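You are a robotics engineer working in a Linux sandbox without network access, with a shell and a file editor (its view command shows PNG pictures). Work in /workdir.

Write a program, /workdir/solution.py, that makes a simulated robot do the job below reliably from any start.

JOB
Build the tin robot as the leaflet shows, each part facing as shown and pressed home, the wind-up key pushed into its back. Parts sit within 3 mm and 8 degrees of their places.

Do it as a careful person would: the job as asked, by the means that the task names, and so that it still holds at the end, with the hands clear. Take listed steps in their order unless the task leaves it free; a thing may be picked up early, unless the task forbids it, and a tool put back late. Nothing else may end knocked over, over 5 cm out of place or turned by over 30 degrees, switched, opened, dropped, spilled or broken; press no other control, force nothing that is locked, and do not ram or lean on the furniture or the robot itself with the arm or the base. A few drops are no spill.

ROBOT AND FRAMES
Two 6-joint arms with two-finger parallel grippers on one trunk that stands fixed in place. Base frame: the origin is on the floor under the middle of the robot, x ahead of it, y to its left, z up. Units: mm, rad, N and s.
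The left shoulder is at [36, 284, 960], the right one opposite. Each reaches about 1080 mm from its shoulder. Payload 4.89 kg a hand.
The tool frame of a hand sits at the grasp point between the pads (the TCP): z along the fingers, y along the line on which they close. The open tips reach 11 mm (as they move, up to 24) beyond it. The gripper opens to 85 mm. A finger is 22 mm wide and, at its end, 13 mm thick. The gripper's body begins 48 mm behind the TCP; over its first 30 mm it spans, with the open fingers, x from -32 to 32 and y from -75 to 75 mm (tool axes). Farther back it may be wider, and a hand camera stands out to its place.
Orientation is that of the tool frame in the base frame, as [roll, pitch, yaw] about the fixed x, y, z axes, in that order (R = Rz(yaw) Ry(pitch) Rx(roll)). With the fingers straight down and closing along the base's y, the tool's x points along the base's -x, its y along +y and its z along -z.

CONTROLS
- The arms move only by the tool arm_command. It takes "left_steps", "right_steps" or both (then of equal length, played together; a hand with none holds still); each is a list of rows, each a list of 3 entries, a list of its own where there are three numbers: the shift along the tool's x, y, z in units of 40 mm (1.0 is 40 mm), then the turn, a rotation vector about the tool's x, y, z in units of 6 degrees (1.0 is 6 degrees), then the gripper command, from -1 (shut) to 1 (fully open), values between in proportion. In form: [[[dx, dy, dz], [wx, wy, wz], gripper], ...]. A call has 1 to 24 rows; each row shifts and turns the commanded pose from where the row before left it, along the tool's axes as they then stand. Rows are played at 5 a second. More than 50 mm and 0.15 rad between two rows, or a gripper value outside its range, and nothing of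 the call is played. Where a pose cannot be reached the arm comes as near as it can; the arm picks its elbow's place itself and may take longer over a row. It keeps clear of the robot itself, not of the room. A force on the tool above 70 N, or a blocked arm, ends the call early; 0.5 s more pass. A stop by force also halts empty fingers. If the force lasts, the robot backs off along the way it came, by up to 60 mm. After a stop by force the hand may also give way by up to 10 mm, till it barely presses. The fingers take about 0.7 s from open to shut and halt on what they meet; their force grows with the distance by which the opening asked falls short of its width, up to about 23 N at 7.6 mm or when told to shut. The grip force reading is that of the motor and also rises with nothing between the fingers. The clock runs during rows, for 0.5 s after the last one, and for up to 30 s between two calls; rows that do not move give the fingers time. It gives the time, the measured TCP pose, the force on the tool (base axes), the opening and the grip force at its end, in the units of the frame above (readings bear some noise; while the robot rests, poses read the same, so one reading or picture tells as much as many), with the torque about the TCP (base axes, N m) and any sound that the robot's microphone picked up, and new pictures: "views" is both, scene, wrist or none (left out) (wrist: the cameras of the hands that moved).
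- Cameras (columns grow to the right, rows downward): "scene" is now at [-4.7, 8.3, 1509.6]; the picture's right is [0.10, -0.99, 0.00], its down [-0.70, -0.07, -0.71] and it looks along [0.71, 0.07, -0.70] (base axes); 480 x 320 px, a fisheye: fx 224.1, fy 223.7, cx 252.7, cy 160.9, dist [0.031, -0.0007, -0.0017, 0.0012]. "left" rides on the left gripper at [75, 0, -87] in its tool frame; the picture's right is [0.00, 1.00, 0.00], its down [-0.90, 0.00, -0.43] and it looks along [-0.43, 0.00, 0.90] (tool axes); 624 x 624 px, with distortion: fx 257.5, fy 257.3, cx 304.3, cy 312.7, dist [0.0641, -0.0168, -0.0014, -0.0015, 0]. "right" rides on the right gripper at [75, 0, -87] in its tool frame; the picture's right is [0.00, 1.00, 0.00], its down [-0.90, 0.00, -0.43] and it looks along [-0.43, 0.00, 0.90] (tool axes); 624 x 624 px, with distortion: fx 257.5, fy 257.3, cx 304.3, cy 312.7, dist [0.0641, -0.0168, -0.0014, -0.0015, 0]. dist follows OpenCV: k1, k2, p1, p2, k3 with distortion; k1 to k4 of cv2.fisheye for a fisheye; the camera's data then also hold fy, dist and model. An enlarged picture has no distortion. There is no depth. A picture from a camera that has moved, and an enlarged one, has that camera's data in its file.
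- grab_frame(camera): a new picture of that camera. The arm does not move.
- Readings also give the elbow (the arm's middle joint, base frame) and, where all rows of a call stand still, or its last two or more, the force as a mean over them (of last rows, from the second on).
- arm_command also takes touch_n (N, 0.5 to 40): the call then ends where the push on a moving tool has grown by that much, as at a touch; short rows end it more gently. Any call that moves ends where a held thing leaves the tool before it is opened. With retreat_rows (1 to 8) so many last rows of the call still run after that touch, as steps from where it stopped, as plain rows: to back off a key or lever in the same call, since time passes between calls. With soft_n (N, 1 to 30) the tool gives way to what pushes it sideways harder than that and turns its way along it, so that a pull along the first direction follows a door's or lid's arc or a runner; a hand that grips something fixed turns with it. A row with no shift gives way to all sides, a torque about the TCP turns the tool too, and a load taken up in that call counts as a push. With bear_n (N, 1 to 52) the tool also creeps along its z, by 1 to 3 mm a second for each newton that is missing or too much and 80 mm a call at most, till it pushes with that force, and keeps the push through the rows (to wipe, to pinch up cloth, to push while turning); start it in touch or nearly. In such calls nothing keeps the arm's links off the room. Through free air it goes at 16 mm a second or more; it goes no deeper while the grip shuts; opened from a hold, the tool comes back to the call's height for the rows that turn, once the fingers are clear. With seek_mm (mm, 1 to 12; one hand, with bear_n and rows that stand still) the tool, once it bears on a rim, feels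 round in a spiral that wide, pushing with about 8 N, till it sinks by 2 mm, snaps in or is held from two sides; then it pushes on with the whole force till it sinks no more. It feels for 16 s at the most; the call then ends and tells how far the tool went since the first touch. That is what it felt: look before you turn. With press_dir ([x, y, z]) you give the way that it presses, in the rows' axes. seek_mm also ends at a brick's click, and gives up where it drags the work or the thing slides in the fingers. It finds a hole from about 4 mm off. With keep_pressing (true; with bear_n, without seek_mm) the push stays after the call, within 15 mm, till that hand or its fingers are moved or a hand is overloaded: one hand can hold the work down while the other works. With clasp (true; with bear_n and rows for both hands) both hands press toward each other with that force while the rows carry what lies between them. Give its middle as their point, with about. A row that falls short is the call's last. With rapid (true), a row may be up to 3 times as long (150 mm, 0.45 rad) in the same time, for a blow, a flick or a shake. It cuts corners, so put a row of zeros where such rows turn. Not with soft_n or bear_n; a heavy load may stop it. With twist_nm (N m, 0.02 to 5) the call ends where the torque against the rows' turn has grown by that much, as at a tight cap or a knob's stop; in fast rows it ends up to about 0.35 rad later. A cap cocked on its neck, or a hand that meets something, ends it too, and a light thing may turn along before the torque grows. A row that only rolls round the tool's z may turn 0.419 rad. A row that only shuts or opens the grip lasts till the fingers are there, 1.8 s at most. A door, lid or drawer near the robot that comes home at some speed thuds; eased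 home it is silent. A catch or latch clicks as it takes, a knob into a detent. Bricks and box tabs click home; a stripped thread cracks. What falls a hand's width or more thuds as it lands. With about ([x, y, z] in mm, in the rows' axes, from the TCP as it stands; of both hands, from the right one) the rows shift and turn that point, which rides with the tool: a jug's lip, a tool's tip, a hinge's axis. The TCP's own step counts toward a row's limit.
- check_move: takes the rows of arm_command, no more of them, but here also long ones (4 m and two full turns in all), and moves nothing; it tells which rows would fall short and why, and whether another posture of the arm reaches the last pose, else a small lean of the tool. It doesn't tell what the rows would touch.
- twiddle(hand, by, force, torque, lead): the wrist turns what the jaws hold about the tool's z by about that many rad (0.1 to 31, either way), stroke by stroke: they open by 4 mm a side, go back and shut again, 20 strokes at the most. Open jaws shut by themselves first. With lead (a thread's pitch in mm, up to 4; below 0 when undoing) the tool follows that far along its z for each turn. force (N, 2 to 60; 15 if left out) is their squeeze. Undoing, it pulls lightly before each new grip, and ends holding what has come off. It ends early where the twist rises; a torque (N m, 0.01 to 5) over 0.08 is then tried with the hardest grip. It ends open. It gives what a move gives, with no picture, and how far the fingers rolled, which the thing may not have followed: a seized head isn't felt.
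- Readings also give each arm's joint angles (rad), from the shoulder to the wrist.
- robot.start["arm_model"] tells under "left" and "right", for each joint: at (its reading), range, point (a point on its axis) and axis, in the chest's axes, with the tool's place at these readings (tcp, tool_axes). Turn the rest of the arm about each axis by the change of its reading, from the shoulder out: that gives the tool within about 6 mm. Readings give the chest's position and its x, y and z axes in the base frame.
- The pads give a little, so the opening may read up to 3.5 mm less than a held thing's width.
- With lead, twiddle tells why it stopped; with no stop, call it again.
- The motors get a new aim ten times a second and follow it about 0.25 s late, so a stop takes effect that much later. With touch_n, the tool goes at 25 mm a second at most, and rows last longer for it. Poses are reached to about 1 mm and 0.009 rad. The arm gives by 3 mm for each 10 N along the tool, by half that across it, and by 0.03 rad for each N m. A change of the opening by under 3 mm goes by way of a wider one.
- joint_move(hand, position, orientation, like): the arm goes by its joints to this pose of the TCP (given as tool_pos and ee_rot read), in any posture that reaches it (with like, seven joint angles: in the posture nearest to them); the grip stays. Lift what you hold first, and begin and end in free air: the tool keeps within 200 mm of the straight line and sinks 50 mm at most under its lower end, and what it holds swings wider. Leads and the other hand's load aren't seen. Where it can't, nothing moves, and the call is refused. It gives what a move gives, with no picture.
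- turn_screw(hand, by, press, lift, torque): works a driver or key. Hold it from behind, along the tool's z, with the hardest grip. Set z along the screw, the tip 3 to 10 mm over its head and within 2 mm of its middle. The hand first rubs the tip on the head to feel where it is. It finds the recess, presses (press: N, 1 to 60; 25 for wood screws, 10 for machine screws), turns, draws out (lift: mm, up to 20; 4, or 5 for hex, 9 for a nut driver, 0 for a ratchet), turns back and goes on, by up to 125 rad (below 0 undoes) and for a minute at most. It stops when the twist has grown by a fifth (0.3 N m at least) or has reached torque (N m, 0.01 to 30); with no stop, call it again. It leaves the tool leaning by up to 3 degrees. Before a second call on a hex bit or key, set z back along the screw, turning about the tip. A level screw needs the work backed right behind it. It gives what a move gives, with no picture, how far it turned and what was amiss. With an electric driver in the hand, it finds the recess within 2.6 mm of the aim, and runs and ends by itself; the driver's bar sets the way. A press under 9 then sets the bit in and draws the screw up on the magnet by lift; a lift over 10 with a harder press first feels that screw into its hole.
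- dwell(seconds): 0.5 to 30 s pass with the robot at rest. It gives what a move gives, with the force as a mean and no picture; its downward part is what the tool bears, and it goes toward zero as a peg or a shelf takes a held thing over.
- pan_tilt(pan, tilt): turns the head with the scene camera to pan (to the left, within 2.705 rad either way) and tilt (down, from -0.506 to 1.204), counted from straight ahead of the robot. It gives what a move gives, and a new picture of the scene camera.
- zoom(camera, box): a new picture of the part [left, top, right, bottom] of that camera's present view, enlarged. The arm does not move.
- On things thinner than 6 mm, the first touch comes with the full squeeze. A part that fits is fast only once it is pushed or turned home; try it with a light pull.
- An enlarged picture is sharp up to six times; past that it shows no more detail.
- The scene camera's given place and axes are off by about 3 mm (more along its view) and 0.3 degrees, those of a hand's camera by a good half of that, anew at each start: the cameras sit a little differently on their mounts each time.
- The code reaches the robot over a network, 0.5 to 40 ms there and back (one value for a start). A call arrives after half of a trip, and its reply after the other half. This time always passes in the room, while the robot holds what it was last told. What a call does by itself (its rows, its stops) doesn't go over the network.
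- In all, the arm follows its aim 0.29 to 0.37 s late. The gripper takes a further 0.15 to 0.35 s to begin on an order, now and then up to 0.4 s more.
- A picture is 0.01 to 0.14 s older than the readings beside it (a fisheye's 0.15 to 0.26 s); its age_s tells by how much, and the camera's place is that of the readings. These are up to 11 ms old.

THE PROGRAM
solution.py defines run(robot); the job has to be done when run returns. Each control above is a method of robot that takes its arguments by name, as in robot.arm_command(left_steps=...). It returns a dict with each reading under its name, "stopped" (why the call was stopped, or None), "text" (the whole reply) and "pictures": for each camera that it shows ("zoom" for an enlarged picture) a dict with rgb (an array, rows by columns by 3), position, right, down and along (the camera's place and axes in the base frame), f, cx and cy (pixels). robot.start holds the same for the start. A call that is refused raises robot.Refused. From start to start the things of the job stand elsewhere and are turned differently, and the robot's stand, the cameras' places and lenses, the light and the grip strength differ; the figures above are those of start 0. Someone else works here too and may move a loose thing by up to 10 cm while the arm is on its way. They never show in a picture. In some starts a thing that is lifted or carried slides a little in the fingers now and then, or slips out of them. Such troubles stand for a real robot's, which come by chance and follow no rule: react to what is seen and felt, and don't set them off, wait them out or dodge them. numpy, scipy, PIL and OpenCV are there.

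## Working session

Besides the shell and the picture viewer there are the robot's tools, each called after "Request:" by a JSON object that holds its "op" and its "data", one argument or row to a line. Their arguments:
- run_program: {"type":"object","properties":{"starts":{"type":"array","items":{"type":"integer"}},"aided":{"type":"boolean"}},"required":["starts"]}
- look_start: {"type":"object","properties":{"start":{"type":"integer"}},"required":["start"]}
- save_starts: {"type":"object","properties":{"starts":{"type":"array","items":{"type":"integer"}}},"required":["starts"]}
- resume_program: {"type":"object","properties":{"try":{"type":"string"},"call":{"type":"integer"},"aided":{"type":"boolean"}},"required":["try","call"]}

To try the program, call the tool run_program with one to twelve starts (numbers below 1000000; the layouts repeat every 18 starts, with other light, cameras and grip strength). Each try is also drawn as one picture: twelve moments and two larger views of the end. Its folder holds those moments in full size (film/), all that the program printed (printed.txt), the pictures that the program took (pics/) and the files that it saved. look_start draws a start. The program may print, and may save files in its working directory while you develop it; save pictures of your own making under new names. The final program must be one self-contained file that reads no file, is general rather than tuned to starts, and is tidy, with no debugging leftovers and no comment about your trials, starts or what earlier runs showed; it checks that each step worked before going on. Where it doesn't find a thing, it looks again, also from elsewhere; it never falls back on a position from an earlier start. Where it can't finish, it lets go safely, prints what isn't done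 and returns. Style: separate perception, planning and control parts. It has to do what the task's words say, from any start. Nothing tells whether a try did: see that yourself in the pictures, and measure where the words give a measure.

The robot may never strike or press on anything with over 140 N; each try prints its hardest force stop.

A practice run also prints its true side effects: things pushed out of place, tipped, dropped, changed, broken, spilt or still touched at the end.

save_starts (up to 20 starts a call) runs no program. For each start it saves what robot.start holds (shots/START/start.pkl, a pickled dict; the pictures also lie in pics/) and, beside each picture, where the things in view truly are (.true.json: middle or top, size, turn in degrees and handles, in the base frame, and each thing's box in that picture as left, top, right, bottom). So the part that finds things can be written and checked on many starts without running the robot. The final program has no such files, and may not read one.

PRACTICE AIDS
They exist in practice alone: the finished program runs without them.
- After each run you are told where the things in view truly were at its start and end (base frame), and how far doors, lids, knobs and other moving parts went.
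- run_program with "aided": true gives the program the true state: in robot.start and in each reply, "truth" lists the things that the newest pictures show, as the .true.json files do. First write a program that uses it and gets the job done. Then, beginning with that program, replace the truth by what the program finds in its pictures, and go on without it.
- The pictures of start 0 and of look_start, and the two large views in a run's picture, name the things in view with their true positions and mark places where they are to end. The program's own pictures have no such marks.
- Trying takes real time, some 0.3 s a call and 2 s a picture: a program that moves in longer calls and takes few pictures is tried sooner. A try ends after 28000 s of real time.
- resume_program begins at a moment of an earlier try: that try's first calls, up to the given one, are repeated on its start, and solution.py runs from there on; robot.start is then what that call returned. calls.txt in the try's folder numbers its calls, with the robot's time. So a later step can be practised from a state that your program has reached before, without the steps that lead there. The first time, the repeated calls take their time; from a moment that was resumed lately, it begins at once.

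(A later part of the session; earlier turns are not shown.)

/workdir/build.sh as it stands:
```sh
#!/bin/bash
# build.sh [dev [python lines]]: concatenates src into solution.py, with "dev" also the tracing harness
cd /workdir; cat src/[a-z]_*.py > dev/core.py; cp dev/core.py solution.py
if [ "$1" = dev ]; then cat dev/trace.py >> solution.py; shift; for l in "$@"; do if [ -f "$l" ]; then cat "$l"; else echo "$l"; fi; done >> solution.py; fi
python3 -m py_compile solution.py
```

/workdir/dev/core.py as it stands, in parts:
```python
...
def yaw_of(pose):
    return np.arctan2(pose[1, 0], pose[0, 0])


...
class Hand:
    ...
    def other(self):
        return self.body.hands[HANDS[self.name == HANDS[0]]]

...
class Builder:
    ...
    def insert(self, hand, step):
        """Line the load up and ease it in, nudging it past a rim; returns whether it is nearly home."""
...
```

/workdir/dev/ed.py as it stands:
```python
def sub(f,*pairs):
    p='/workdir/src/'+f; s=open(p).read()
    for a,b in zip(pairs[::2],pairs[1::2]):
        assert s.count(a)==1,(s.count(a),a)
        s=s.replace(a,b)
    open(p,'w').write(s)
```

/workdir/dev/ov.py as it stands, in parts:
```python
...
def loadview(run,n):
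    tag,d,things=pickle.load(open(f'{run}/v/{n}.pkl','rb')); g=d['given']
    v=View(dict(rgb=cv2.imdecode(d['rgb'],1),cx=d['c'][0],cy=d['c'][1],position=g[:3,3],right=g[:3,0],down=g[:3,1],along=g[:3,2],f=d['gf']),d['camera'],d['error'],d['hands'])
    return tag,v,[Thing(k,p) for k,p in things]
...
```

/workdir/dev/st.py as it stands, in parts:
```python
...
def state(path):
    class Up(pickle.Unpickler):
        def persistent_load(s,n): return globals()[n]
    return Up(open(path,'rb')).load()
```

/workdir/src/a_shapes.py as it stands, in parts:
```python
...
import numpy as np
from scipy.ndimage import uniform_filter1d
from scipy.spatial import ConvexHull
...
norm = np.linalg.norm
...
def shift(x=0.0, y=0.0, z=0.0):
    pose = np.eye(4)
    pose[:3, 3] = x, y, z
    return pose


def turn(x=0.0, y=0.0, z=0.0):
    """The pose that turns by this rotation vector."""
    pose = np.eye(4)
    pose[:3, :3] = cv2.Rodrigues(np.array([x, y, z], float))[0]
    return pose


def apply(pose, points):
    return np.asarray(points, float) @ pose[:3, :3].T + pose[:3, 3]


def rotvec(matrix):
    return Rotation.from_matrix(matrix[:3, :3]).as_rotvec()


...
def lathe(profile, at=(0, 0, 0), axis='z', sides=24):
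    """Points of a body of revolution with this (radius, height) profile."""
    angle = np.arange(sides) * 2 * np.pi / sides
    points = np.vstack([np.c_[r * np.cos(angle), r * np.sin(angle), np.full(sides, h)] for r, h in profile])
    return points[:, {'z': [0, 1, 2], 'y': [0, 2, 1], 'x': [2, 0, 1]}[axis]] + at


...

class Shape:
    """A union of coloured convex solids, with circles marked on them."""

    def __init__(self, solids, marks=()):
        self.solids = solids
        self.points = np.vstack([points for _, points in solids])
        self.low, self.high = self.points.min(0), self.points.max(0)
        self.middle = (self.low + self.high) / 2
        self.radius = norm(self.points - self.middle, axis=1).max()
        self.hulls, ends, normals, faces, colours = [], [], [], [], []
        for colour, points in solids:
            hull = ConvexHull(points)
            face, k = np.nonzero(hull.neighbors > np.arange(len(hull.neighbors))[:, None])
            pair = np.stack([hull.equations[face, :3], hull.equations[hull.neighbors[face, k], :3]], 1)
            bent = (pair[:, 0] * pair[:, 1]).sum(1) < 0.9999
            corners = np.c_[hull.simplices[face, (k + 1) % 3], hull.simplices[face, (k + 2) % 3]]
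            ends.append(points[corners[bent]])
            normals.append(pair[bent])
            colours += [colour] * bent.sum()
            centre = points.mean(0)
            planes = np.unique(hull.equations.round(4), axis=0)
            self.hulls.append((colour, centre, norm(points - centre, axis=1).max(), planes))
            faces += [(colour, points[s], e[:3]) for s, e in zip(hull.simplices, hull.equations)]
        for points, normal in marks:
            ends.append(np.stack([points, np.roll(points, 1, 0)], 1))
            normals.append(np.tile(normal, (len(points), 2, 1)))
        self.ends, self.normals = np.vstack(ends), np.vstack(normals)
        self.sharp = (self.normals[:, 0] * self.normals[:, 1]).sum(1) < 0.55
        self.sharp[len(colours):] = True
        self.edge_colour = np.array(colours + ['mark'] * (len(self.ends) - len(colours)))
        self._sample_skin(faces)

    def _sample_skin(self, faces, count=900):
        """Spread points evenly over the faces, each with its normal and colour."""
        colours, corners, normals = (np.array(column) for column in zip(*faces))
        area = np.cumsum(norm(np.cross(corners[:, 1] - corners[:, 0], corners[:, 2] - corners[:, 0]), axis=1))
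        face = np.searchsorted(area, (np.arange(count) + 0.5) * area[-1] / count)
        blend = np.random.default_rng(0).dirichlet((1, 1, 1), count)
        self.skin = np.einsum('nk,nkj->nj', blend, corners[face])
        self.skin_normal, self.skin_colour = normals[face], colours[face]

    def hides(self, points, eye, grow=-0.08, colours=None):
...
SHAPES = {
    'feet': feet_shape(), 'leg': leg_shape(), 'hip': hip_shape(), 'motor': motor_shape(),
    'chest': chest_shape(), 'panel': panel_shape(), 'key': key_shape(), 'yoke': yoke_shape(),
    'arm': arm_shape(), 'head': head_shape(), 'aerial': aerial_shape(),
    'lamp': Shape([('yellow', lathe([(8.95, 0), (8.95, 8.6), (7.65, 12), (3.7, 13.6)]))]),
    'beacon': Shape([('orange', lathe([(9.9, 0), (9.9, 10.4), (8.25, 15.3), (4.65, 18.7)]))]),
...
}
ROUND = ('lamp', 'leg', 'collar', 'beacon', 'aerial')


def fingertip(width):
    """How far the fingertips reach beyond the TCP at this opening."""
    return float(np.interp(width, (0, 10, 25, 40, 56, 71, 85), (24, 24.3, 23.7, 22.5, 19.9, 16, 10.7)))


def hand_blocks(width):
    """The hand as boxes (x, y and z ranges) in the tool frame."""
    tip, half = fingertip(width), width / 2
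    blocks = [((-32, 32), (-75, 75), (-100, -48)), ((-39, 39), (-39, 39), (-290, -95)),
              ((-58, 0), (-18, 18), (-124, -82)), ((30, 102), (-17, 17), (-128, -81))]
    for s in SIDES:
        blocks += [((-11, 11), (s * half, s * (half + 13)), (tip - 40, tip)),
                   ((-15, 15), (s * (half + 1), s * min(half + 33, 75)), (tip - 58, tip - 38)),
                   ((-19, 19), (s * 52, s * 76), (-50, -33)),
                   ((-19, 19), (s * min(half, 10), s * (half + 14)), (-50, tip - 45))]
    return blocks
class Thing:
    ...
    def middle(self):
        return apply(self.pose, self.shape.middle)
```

View /tmp/ov.png

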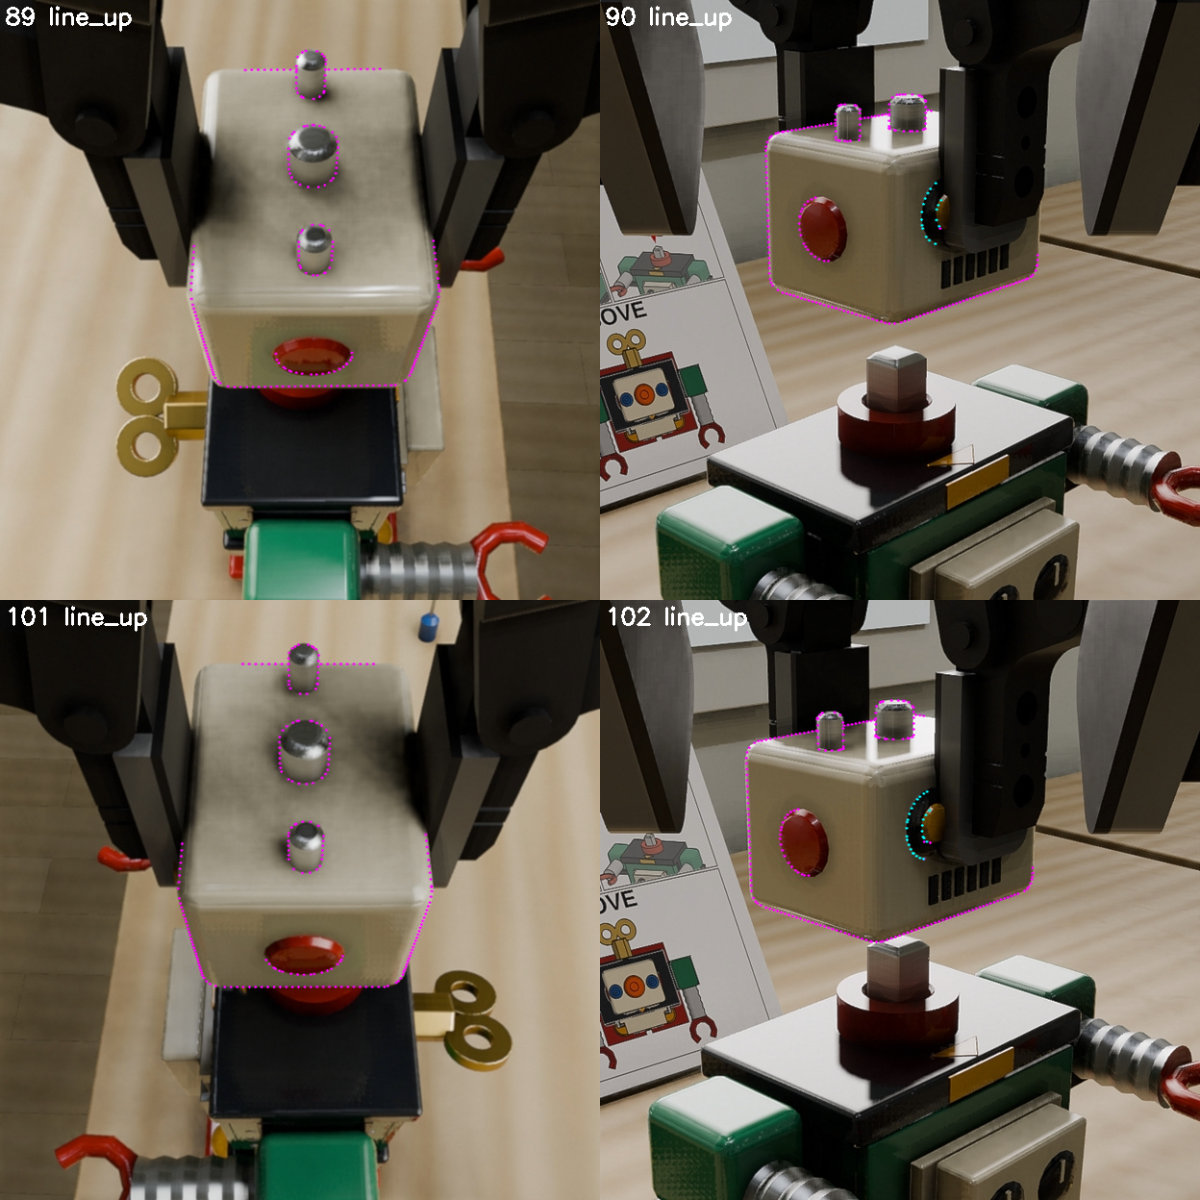

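```bash
cd /workdir; grep -n -B3 -A6 "left the" runs/023_start2/trace.txt | cut -c1-400 | grep -v "^.*fit look"; cat dev/st.py dev/ov.py; cat > /tmp/a.py <<'E'
import sys; sys.path.insert(0,'/workdir/dev')
from st import *
for r,n in (('024_start2',258),('024_start2',274),('024_start2',288)):
    s=state(f'/workdir/runs/{r}/s{n}.pkl')
    print([(t.kind,t.middle) for t in s['world'].loose if t.kind=='key'], {h:(d['load'].middle if d['load'] else None) for h,d in s['hands'].items()})
E
python3 /tmp/a.py
```

```text
13-[125 c51]   fit take [21] feet 0.57/853 [ 0.3 -0.  -0. ] r[ 0.  -0.  -0.1]
14-[131 c53]   took feet right w 52.1 (52) tilt 0 [0.2 0.  0.9] r[0. 0. 0.]
15-[131 c54]    > r {} [-1.4  1.2 -0.5] w 0.0 stopped in row 8 (right hand): the held thing left 
16:[133 c54] TROUBLE in go the right hand was stopped: stopped in row 8 (right hand): the held thing left the tool; the commanded pose is now the measured one
17-[133 c54] == state look_around call 54 cpu 43
18-[148 c68] found lamp 819.8,-454.2,119; chest 802.6,210.0,101; lamp 965.2,117.6,-150; beacon 757.1,-184.8,172; collar 878.5,84.4,-149; motor 698.8,-78.2,85; arm 731.6,-349.2,82; head 848.7,-12.0,169; arm 965.1,221.6,135; yoke 978.7,-96.4,-89; key 845.0,-121.9,-174; aerial 768.4,-234.1,-143; leg 765.7,-129.6,-176; panel 1011.3,-387.3,152; leg 750.7,-288.8,149; hip 796.3,350.3,120; aerial 819.9,-3
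19-[148 c68] == state foundation call 68 cpu 52
20-[160 c70]   fit take [30] feet 0.56/854 [0.6 0.1 0. ] r[ 0.   0.  -0.2]
21-[167 c72]   took feet right w 51.8 (52) tilt 0 [-0.1  0.   0.6] r[0. 0. 0.]
22-[173 c75]    > r {'soft_n': 30, 'touch_n': 3} [ 0.4 -0.3 -2.3] w 51.8 stopped in row 20 (right hand): the force on the t 
--
89-[417 c196]   fit take [67] chest 0.57/708 [-0.3 -0.1  0. ] r[-0.   0.   0.3]
90-[423 c198]   took chest left w 50.0 (50) tilt 0 [-0.   0.   1.1] r[0. 0. 0.]
91-[423 c199]    > l {} [-0.8  0.9 -1.2] w 0.0 stopped in row 10 (left hand): the held thing left 
92:[426 c199] TROUBLE in go the left hand was stopped: stopped in row 10 (left hand): the held thing left the tool; the commanded pose is now the measured one
93-[426 c199] == state look_around call 199 cpu 85
95-[451 c215] found beacon 757.2,-185.1,172; collar 879.0,84.2,-149; arm 731.2,-349.1,81; head 849.6,-12.2,169; arm 965.3,221.7,136; yoke 979.0,-97.6,-90; key 844.5,-121.7,-173; aerial 768.8,-233.9,-143; panel 1011.5,-386.9,152; aerial 820.0,-299.5,29; chest 801.3,209.5,101
96-[451 c215] == state 7 chest call 215 cpu 94
97-[457 c218]   fit take [77] chest 0.58/735 [-0.   0.5 -0. ] r[0.  0.  0.2]
98-[464 c220]   took chest left w 50.1 (50) tilt 0 [0.  0.  0.5] r[0. 0. 0.]
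import sys; sys.path.insert(0,'/workdir/dev')
import core, pickle
from core import *
np.set_printoptions(precision=1,suppress=True,linewidth=200)
def P(p): return f'{p[:3,3]} r{np.degrees(rotvec(p))}'
def _blank(n): return getattr(core,n).__new__(getattr(core,n))
def _tuple(n,t): return getattr(core,n)(*t)
def state(path):
    class Up(pickle.Unpickler):
        def persistent_load(s,n): return globals()[n]
    return Up(open(path,'rb')).load()
import sys; sys.path.insert(0,'/workdir/dev')
from core import *
import pickle
def loadview(run,n):
    tag,d,things=pickle.load(open(f'{run}/v/{n}.pkl','rb')); g=d['given']
    v=View(dict(rgb=cv2.imdecode(d['rgb'],1),cx=d['c'][0],cy=d['c'][1],position=g[:3,3],right=g[:3,0],down=g[:3,1],along=g[:3,2],f=d['gf']),d['camera'],d['error'],d['hands'])
    return tag,v,[Thing(k,p) for k,p in things]
def draw(v,T,tag=''):
    im=np.ascontiguousarray(v.rgb[...,::-1])
    for t in T:
        p,d,w=visible_edges([t],v,T,1.2)
        for q,a in zip(v.project(p),w): cv2.circle(im,tuple((q*4).round().astype(int).tolist()),3,(255,0,255) if a>.5 else (255,255,0),-1,cv2.LINE_AA,2)
    im=np.ascontiguousarray(im[::-1,::-1]); cv2.putText(im,tag,(5,25),0,.8,(255,255,255),2); return im
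if __name__=='__main__':
    run,idx=sys.argv[1],eval(sys.argv[2]); cols=int(sys.argv[3]) if len(sys.argv)>3 else 3; size=int(sys.argv[4]) if len(sys.argv)>4 else 500
    ims=[]
    for n in idx:
        tag,v,T=loadview(run,abs(n)); ims.append(cv2.resize(draw(v,T if n>=0 else [],f'{n} {tag}'),(size,size),interpolation=cv2.INTER_AREA))
    ims+=[ims[0]*0]*(-len(ims)%cols)
    cv2.imwrite('/tmp/ov.png',np.vstack([np.hstack(ims[i:i+cols]) for i in range(0,len(ims),cols)]))
[('key', array([ 844.5, -121.7,  747. ]))] {'left': None, 'right': None}
[] {'left': None, 'right': None}
[('key', array([737.3, -52.7, 747. ]))] {'left': None, 'right': None}
```

```bash
cd /workdir; sed -n '52,56p;197,201p' runs/023_start2/calls.txt; sed -n '272,276p' runs/024_start2/calls.txt; ls runs/024_start2/film runs/024_start2/pics | head -50; python3 - <<'E'
import sys; sys.path.insert(0,'/workdir/dev')
from ov import *
np.set_printoptions(precision=1,suppress=True)
for n in (1,2): 
    t,v,T=loadview('runs/024_start2',n); print(T[0].middle,np.degrees(yaw_of(T[0].pose)))
E
```

```text
52 129.3 s arm_command
53 131.3 s arm_command
54 133.3 s arm_command
55 136.1 s arm_command
56 138.9 s arm_command
197 421.1 s arm_command
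198 423.2 s arm_command
199 425.6 s arm_command
200 429.3 s arm_command
201 432.1 s arm_command
272 574.8 s arm_command
273 577.0 s arm_command
274 580.4 s arm_command
275 585.9 s arm_command
276 587.5 s arm_command
runs/024_start2/film:
00_0s.png
01_58s.png
02_83s.png
03_111s.png
04_148s.png
05_191s.png
06_228s.png
07_296s.png
08_367s.png
09_455s.png
10_533s.png
11_648s.png

runs/024_start2/pics:
296_zoom.json
296_zoom.png
298_zoom.json
298_zoom.png
305_zoom.json
305_zoom.png
310_zoom.json
310_zoom.png
317_zoom.json
317_zoom.png
318_zoom.json
318_zoom.png
320_zoom.json
320_zoom.png
321_zoom.json
321_zoom.png
324_zoom.json
324_zoom.png
325_zoom.json
325_zoom.png
327_zoom.json
327_zoom.png
328_zoom.json
328_zoom.png
332_zoom.json
332_zoom.png
338_zoom.json
338_zoom.png
339_zoom.json
339_zoom.png
[ 820.6 -100.   747. ] 94.89526935437141
[ 821.4 -100.5  747. ] 94.67613591989037
```

View /workdir/start0/pics/000_scene.png

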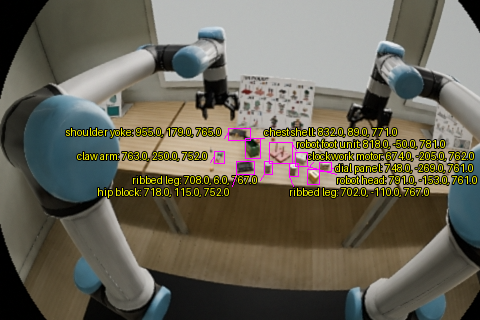

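```bash
cd /workdir; cp -r src dev/src_ctx3
cat dev/ed.py; cat > /tmp/e1.py <<'E'
import sys; sys.path.insert(0,'/workdir/dev')
from ed import sub
sub('a_shapes.py',
"from scipy.ndimage import uniform_filter1d", "from scipy.ndimage import maximum_filter, minimum_filter1d, uniform_filter1d",
"""        self._sample_skin(faces)

    def _sample_skin(self, faces, count=900):
        \"\"\"Spread points evenly over the faces, each with its normal and colour.\"\"\"
        colours, corners, normals = (np.array(column) for column in zip(*faces))
        area = np.cumsum(norm(np.cross(corners[:, 1] - corners[:, 0], corners[:, 2] - corners[:, 0]), axis=1))
        face = np.searchsorted(area, (np.arange(count) + 0.5) * area[-1] / count)
        blend = np.random.default_rng(0).dirichlet((1, 1, 1), count)
        self.skin = np.einsum('nk,nkj->nj', blend, corners[face])
        self.skin_normal, self.skin_colour = normals[face], colours[face]
""",
"""        self.skin, self.skin_normal, self.skin_colour = scatter(faces, 900)
        self.cloud = scatter(faces, 16000)[0]
        self.centre = self.cloud.mean(0)
""",
"""class Shape:
""",
'''def scatter(faces, count):
    """Points spread evenly over triangles (each a colour, corners and a normal), with their normals and colours."""
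    colours, corners, normals = (np.array(column) for column in zip(*faces))
    area = np.cumsum(norm(np.cross(corners[:, 1] - corners[:, 0], corners[:, 2] - corners[:, 0]), axis=1))
    face = np.searchsorted(area, (np.arange(count) + 0.5) * area[-1] / count)
    blend = np.random.default_rng(0).dirichlet((1, 1, 1), count)
    return np.einsum('nk,nkj->nj', blend, corners[face]), normals[face], colours[face]


class Shape:
''',
"""ROUND = ('lamp', 'leg', 'collar', 'beacon', 'aerial')
""",
'''ROUND = ('lamp', 'leg', 'collar', 'beacon', 'aerial')
REVERSIBLE = ('leg', 'collar', 'key')


@functools.lru_cache(maxsize=None)
def rests(kind):
    """The poses in which a part can lie on the plane z = 0, the most upright first."""
    shape, found = SHAPES[kind], []
    for axis in (0,) if kind in ROUND else (0, 1):
        turns = [turn(*np.radians(angle) * np.eye(3)[axis]) for angle in range(360)]
        height = np.array([(shape.centre - shape.points) @ pose[2, :3] for pose in turns]).max(1)
        for angle in np.nonzero(height == minimum_filter1d(height, 25, mode='wrap'))[0]:
            pose = turns[angle]
            repeated = (kind in ROUND and angle > 180) or (axis == 1 and abs(angle - 180) < 10)
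            if pose[2, 2] < 0.9 and not repeated and not (kind in REVERSIBLE and pose[2, 2] < -0.9):
                found.append(shift(z=-apply(pose, shape.points)[:, 2].min()) @ pose)
    return [np.eye(4)] + sorted(found, key=lambda pose: -pose[2, 2])
''',
"""        return apply(self.pose, self.shape.middle)
""",
'''        return apply(self.pose, self.shape.middle)

    @property
    def upright(self):
        return self.pose[2, 2] > 0.95

    @property
    def spins(self):
        """Whether it looks the same when turned about the vertical."""
        return self.kind in ROUND and abs(self.pose[2, 2]) > 0.95
''')
E
python3 /tmp/e1.py; ./build.sh; python3 - <<'E'
import sys,time; sys.path.insert(0,'/workdir/dev')
t=time.time()
from st import *
print(time.time()-t)
for k in SHAPES:
    print(k, SHAPES[k].centre, [f'{np.degrees(rotvec(r))[:2].round().astype(int).tolist()} h{apply(r,SHAPES[k].centre)[2]:.0f}' for r in rests(k)])
E
```

```text
def sub(f,*pairs):
    p='/workdir/src/'+f; s=open(p).read()
    for a,b in zip(pairs[::2],pairs[1::2]):
        assert s.count(a)==1,(s.count(a),a)
        s=s.replace(a,b)
    open(p,'w').write(s)
1.4761536121368408
feet [ 0.   0.2 14.8] ['[0, 0] h15', '[0, 102] h39', '[0, -102] h40', '[-112, 0] h34', '[121, 0] h32']
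leg [ 0.  -0.  26.9] ['[0, 0] h27', '[90, 0] h15']
hip [-0.2 -1.  11.8] ['[0, 0] h12', '[180, 0] h12']
motor [-0.1  0.  23.5] ['[0, 0] h23', '[90, 0] h14', '[0, 90] h20', '[-90, 0] h14', '[0, -90] h20', '[171, 0] h23', '[-171, 0] h23']
chest [-0.2 -2.1 30.1] ['[0, 0] h30', '[90, 0] h29', '[0, 90] h35', '[-90, 0] h27', '[0, -90] h35', '[180, 0] h32']
panel [-0.  -5.4 21.4] ['[0, 0] h21', '[0, 90] h24', '[-90, 0] h5', '[0, -90] h24', '[91, 0] h9', '[180, 0] h21']
key [-0. 12.  7.] ['[0, 0] h7']
yoke [-0.1 -0.5 18.7] ['[0, 0] h19', '[63, 0] h20', '[-64, 0] h21', '[-134, 0] h26', '[134, 0] h25', '[0, 149] h30', '[0, -149] h30', '[180, 0] h32']
arm [  0.  -18.7  10.1] ['[0, 0] h10', '[0, 62] h13', '[0, -62] h13', '[-90, 0] h33', '[0, 102] h13', '[0, -102] h13', '[166, 0] h12']
head [-0.1 -1.5 19.4] ['[0, 0] h19', '[86, 0] h19', '[0, 90] h27', '[-90, 0] h21', '[0, -90] h27', '[-154, 0] h23', '[154, 0] h22']
aerial [-0.   0.  13.4] ['[0, 0] h13', '[96, 0] h6']
lamp [0.  0.  5.9] ['[0, 0] h6', '[90, 0] h9', '[180, 0] h8']
beacon [0.  0.  7.8] ['[0, 0] h8', '[90, 0] h10', '[180, 0] h11']
collar [-0.   0.   4.5] ['[0, 0] h5', '[90, 0] h14']
```

```bash
cd /workdir; cat > /tmp/e1.py <<'E'
import sys,re; sys.path.insert(0,'/workdir/dev')
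p='/workdir/src/a_shapes.py'; s=open(p).read()
a=s.index('def rests(kind):'); b=s.index('def fingertip')
s=s[:a]+'''def rests(kind):
    """The poses in which a part can lie on the plane z = 0, the most upright first."""
    shape, found = SHAPES[kind], [np.eye(4)]
    rocking = lathe([(0.1, -0.995)], sides=12)
    for down in sorted(ConvexHull(shape.points).equations, key=lambda plane: -plane[3] - plane[:3] @ shape.centre):
        heading = np.pi if kind in ROUND else np.arctan2(down[0], down[1])
        pose = turn(x=-np.arccos(np.clip(-down[2], -1, 1))) @ turn(z=heading)
        points = apply(pose, shape.points - shape.centre)
        stable = (points @ rocking.T).max(0).min() > -points[:, 2].min() - 0.03
        new = all(pose[2, :3] @ other[2, :3] < 0.95 for other in found)
        if stable and new and not (kind in REVERSIBLE and pose[2, 2] < -0.9):
            found.append(shift(z=-apply(pose, shape.points)[:, 2].min()) @ pose)
    return sorted(found, key=lambda pose: -pose[2, 2])


'''+s[b:]
open(p,'w').write(s)
E
python3 /tmp/e1.py; ./build.sh; python3 - <<'E'
import sys,time; sys.path.insert(0,'/workdir/dev')
t=time.time()
from st import *
for k in SHAPES:
    print(k, [f'{r[2,:3].round(2).tolist()} h{apply(r,SHAPES[k].centre)[2]:.0f}' for r in rests(k)])
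print(time.time()-t)
E
```

```text
feet ['[0.0, 0.0, 1.0] h15', '[-0.98, -0.0, -0.21] h39', '[0.98, -0.0, -0.21] h40', '[0.0, -0.93, -0.38] h34', '[-0.74, -0.54, -0.4] h49', '[0.74, -0.54, -0.4] h49', '[-0.71, 0.52, -0.48] h47', '[0.71, 0.52, -0.48] h47', '[-0.0, 0.86, -0.51] h32']
leg ['[0.0, 0.0, 1.0] h27']
hip ['[0.0, 0.0, 1.0] h12', '[0.0, -1.0, 0.0] h28', '[0.0, 1.0, 0.0] h29', '[1.0, -0.0, 0.0] h39', '[-1.0, -0.0, 0.0] h39', '[0.0, -0.0, -1.0] h12']
motor ['[0.0, 0.0, 1.0] h23', '[0.0, -1.0, 0.0] h14', '[-0.0, 1.0, 0.0] h14', '[1.0, -0.0, 0.0] h20', '[-1.0, -0.0, 0.0] h20', '[0.0, -0.16, -0.99] h23', '[-0.0, 0.16, -0.99] h23']
chest ['[0.0, 0.0, 1.0] h30', '[0.0, -1.0, 0.0] h27', '[-0.0, 1.0, 0.0] h29', '[1.0, -0.0, 0.0] h35', '[-1.0, -0.0, 0.0] h35', '[0.0, 0.0, -1.0] h32']
panel ['[0.0, 0.0, 1.0] h21', '[0.0, -1.0, 0.0] h5', '[-0.0, 1.0, -0.02] h9', '[0.0, 0.0, -1.0] h21']
key ['[0.0, 0.0, 1.0] h7', '[0.96, 0.28, 0.0] h15', '[-0.96, 0.28, 0.0] h15', '[0.0, -1.0, 0.0] h23']
yoke ['[0.0, 0.0, 1.0] h19', '[0.0, 0.9, 0.45] h20', '[0.0, -0.9, 0.43] h21', '[0.0, -0.72, -0.69] h26', '[0.0, 0.71, -0.7] h25', '[0.52, -0.0, -0.85] h29', '[-0.52, -0.0, -0.85] h30', '[0.37, -0.28, -0.88] h31', '[-0.37, -0.28, -0.88] h31', '[0.0, 0.0, -1.0] h32']
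arm ['[0.0, 0.0, 1.0] h10', '[-0.93, -0.01, 0.37] h13', '[0.93, -0.01, 0.37] h13', '[-1.0, -0.04, 0.0] h12', '[1.0, -0.04, 0.0] h12', '[0.0, -1.0, 0.0] h33', '[-0.81, 0.11, -0.58] h14', '[0.81, 0.11, -0.58] h14', '[0.0, 0.24, -0.97] h12']
head ['[0.0, 0.0, 1.0] h19', '[-0.0, 1.0, 0.08] h19', '[0.0, -1.0, 0.0] h21', '[1.0, -0.0, 0.0] h27', '[-1.0, -0.0, 0.0] h27', '[0.0, 0.44, -0.9] h22', '[0.0, -0.44, -0.9] h23', '[0.0, -0.0, -1.0] h23']
aerial ['[0.0, 0.0, 1.0] h13', '[-0.0, 0.99, -0.11] h6', '[-0.0, 0.0, -1.0] h24']
lamp ['[0.0, 0.0, 1.0] h6', '[-0.0, 0.0, -1.0] h8']
beacon ['[0.0, 0.0, 1.0] h8', '[-0.0, 0.0, -1.0] h11']
collar ['[0.0, 0.0, 1.0] h5']
1.5196080207824707
```

```bash
cd /workdir; cat > /tmp/e1.py <<'E'
import sys,re; sys.path.insert(0,'/workdir/dev')
from ed import sub
sub('a_shapes.py',"    rocking = lathe([(0.1, -0.995)], sides=12)\n","    rocking = lathe([(0.18, -0.9837)], sides=12)[slice(3, None, 6) if kind in ROUND else slice(None)]\n")
E
python3 /tmp/e1.py; ./build.sh; python3 - <<'E'
import sys,time; sys.path.insert(0,'/workdir/dev')
t=time.time()
from st import *
for k in SHAPES:
    print(k, [f'{r[2,:3].round(2).tolist()} h{apply(r,SHAPES[k].centre)[2]:.0f}' for r in rests(k)])
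print(time.time()-t)
E
```

```text
feet ['[0.0, 0.0, 1.0] h15', '[-0.98, -0.0, -0.21] h39', '[0.98, -0.0, -0.21] h40', '[0.0, -0.93, -0.38] h34', '[-0.74, -0.54, -0.4] h49', '[0.74, -0.54, -0.4] h49', '[-0.71, 0.52, -0.48] h47', '[0.71, 0.52, -0.48] h47', '[-0.0, 0.86, -0.51] h32']
leg ['[0.0, 0.0, 1.0] h27', '[-0.0, 1.0, 0.0] h15']
hip ['[0.0, 0.0, 1.0] h12', '[0.0, -0.0, -1.0] h12']
motor ['[0.0, 0.0, 1.0] h23', '[0.0, -1.0, 0.0] h14', '[-0.0, 1.0, 0.0] h14', '[1.0, -0.0, 0.0] h20', '[-1.0, -0.0, 0.0] h20', '[0.0, -0.16, -0.99] h23', '[-0.0, 0.16, -0.99] h23']
chest ['[0.0, 0.0, 1.0] h30', '[0.0, -1.0, 0.0] h27', '[-0.0, 1.0, 0.0] h29', '[1.0, -0.0, 0.0] h35', '[-1.0, -0.0, 0.0] h35', '[0.0, 0.0, -1.0] h32']
panel ['[0.0, 0.0, 1.0] h21', '[0.0, -1.0, 0.0] h5', '[-0.0, 1.0, -0.02] h9', '[0.0, 0.0, -1.0] h21']
key ['[0.0, 0.0, 1.0] h7', '[0.96, 0.28, 0.0] h15', '[-0.96, 0.28, 0.0] h15', '[0.0, -1.0, 0.0] h23']
yoke ['[0.0, 0.0, 1.0] h19', '[0.0, 0.9, 0.45] h20', '[0.0, -0.9, 0.43] h21', '[0.0, -0.72, -0.69] h26', '[0.0, 0.71, -0.7] h25', '[0.52, -0.0, -0.85] h29', '[-0.52, -0.0, -0.85] h30', '[0.0, 0.0, -1.0] h32']
arm ['[0.0, 0.0, 1.0] h10', '[-0.93, -0.01, 0.37] h13', '[0.93, -0.01, 0.37] h13', '[-1.0, -0.04, 0.0] h12', '[1.0, -0.04, 0.0] h12', '[0.0, -1.0, 0.0] h33', '[-0.92, 0.05, -0.38] h14', '[0.92, 0.05, -0.38] h14', '[-0.62, 0.17, -0.77] h14', '[0.62, 0.17, -0.77] h14', '[0.0, 0.24, -0.97] h12']
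head ['[0.0, 0.0, 1.0] h19', '[-0.0, 1.0, 0.08] h19', '[0.0, -1.0, 0.0] h21', '[1.0, -0.0, 0.0] h27', '[-1.0, -0.0, 0.0] h27', '[0.0, 0.44, -0.9] h22', '[0.0, -0.44, -0.9] h23']
aerial ['[0.0, 0.0, 1.0] h13', '[-0.0, 0.99, -0.11] h6']
lamp ['[0.0, 0.0, 1.0] h6', '[-0.0, 1.0, 0.0] h9', '[-0.0, 0.0, -1.0] h8']
beacon ['[0.0, 0.0, 1.0] h8', '[-0.0, 1.0, 0.0] h10', '[-0.0, 0.0, -1.0] h11']
collar ['[0.0, 0.0, 1.0] h5', '[-0.0, 1.0, 0.0] h14']
1.5127708911895752
```

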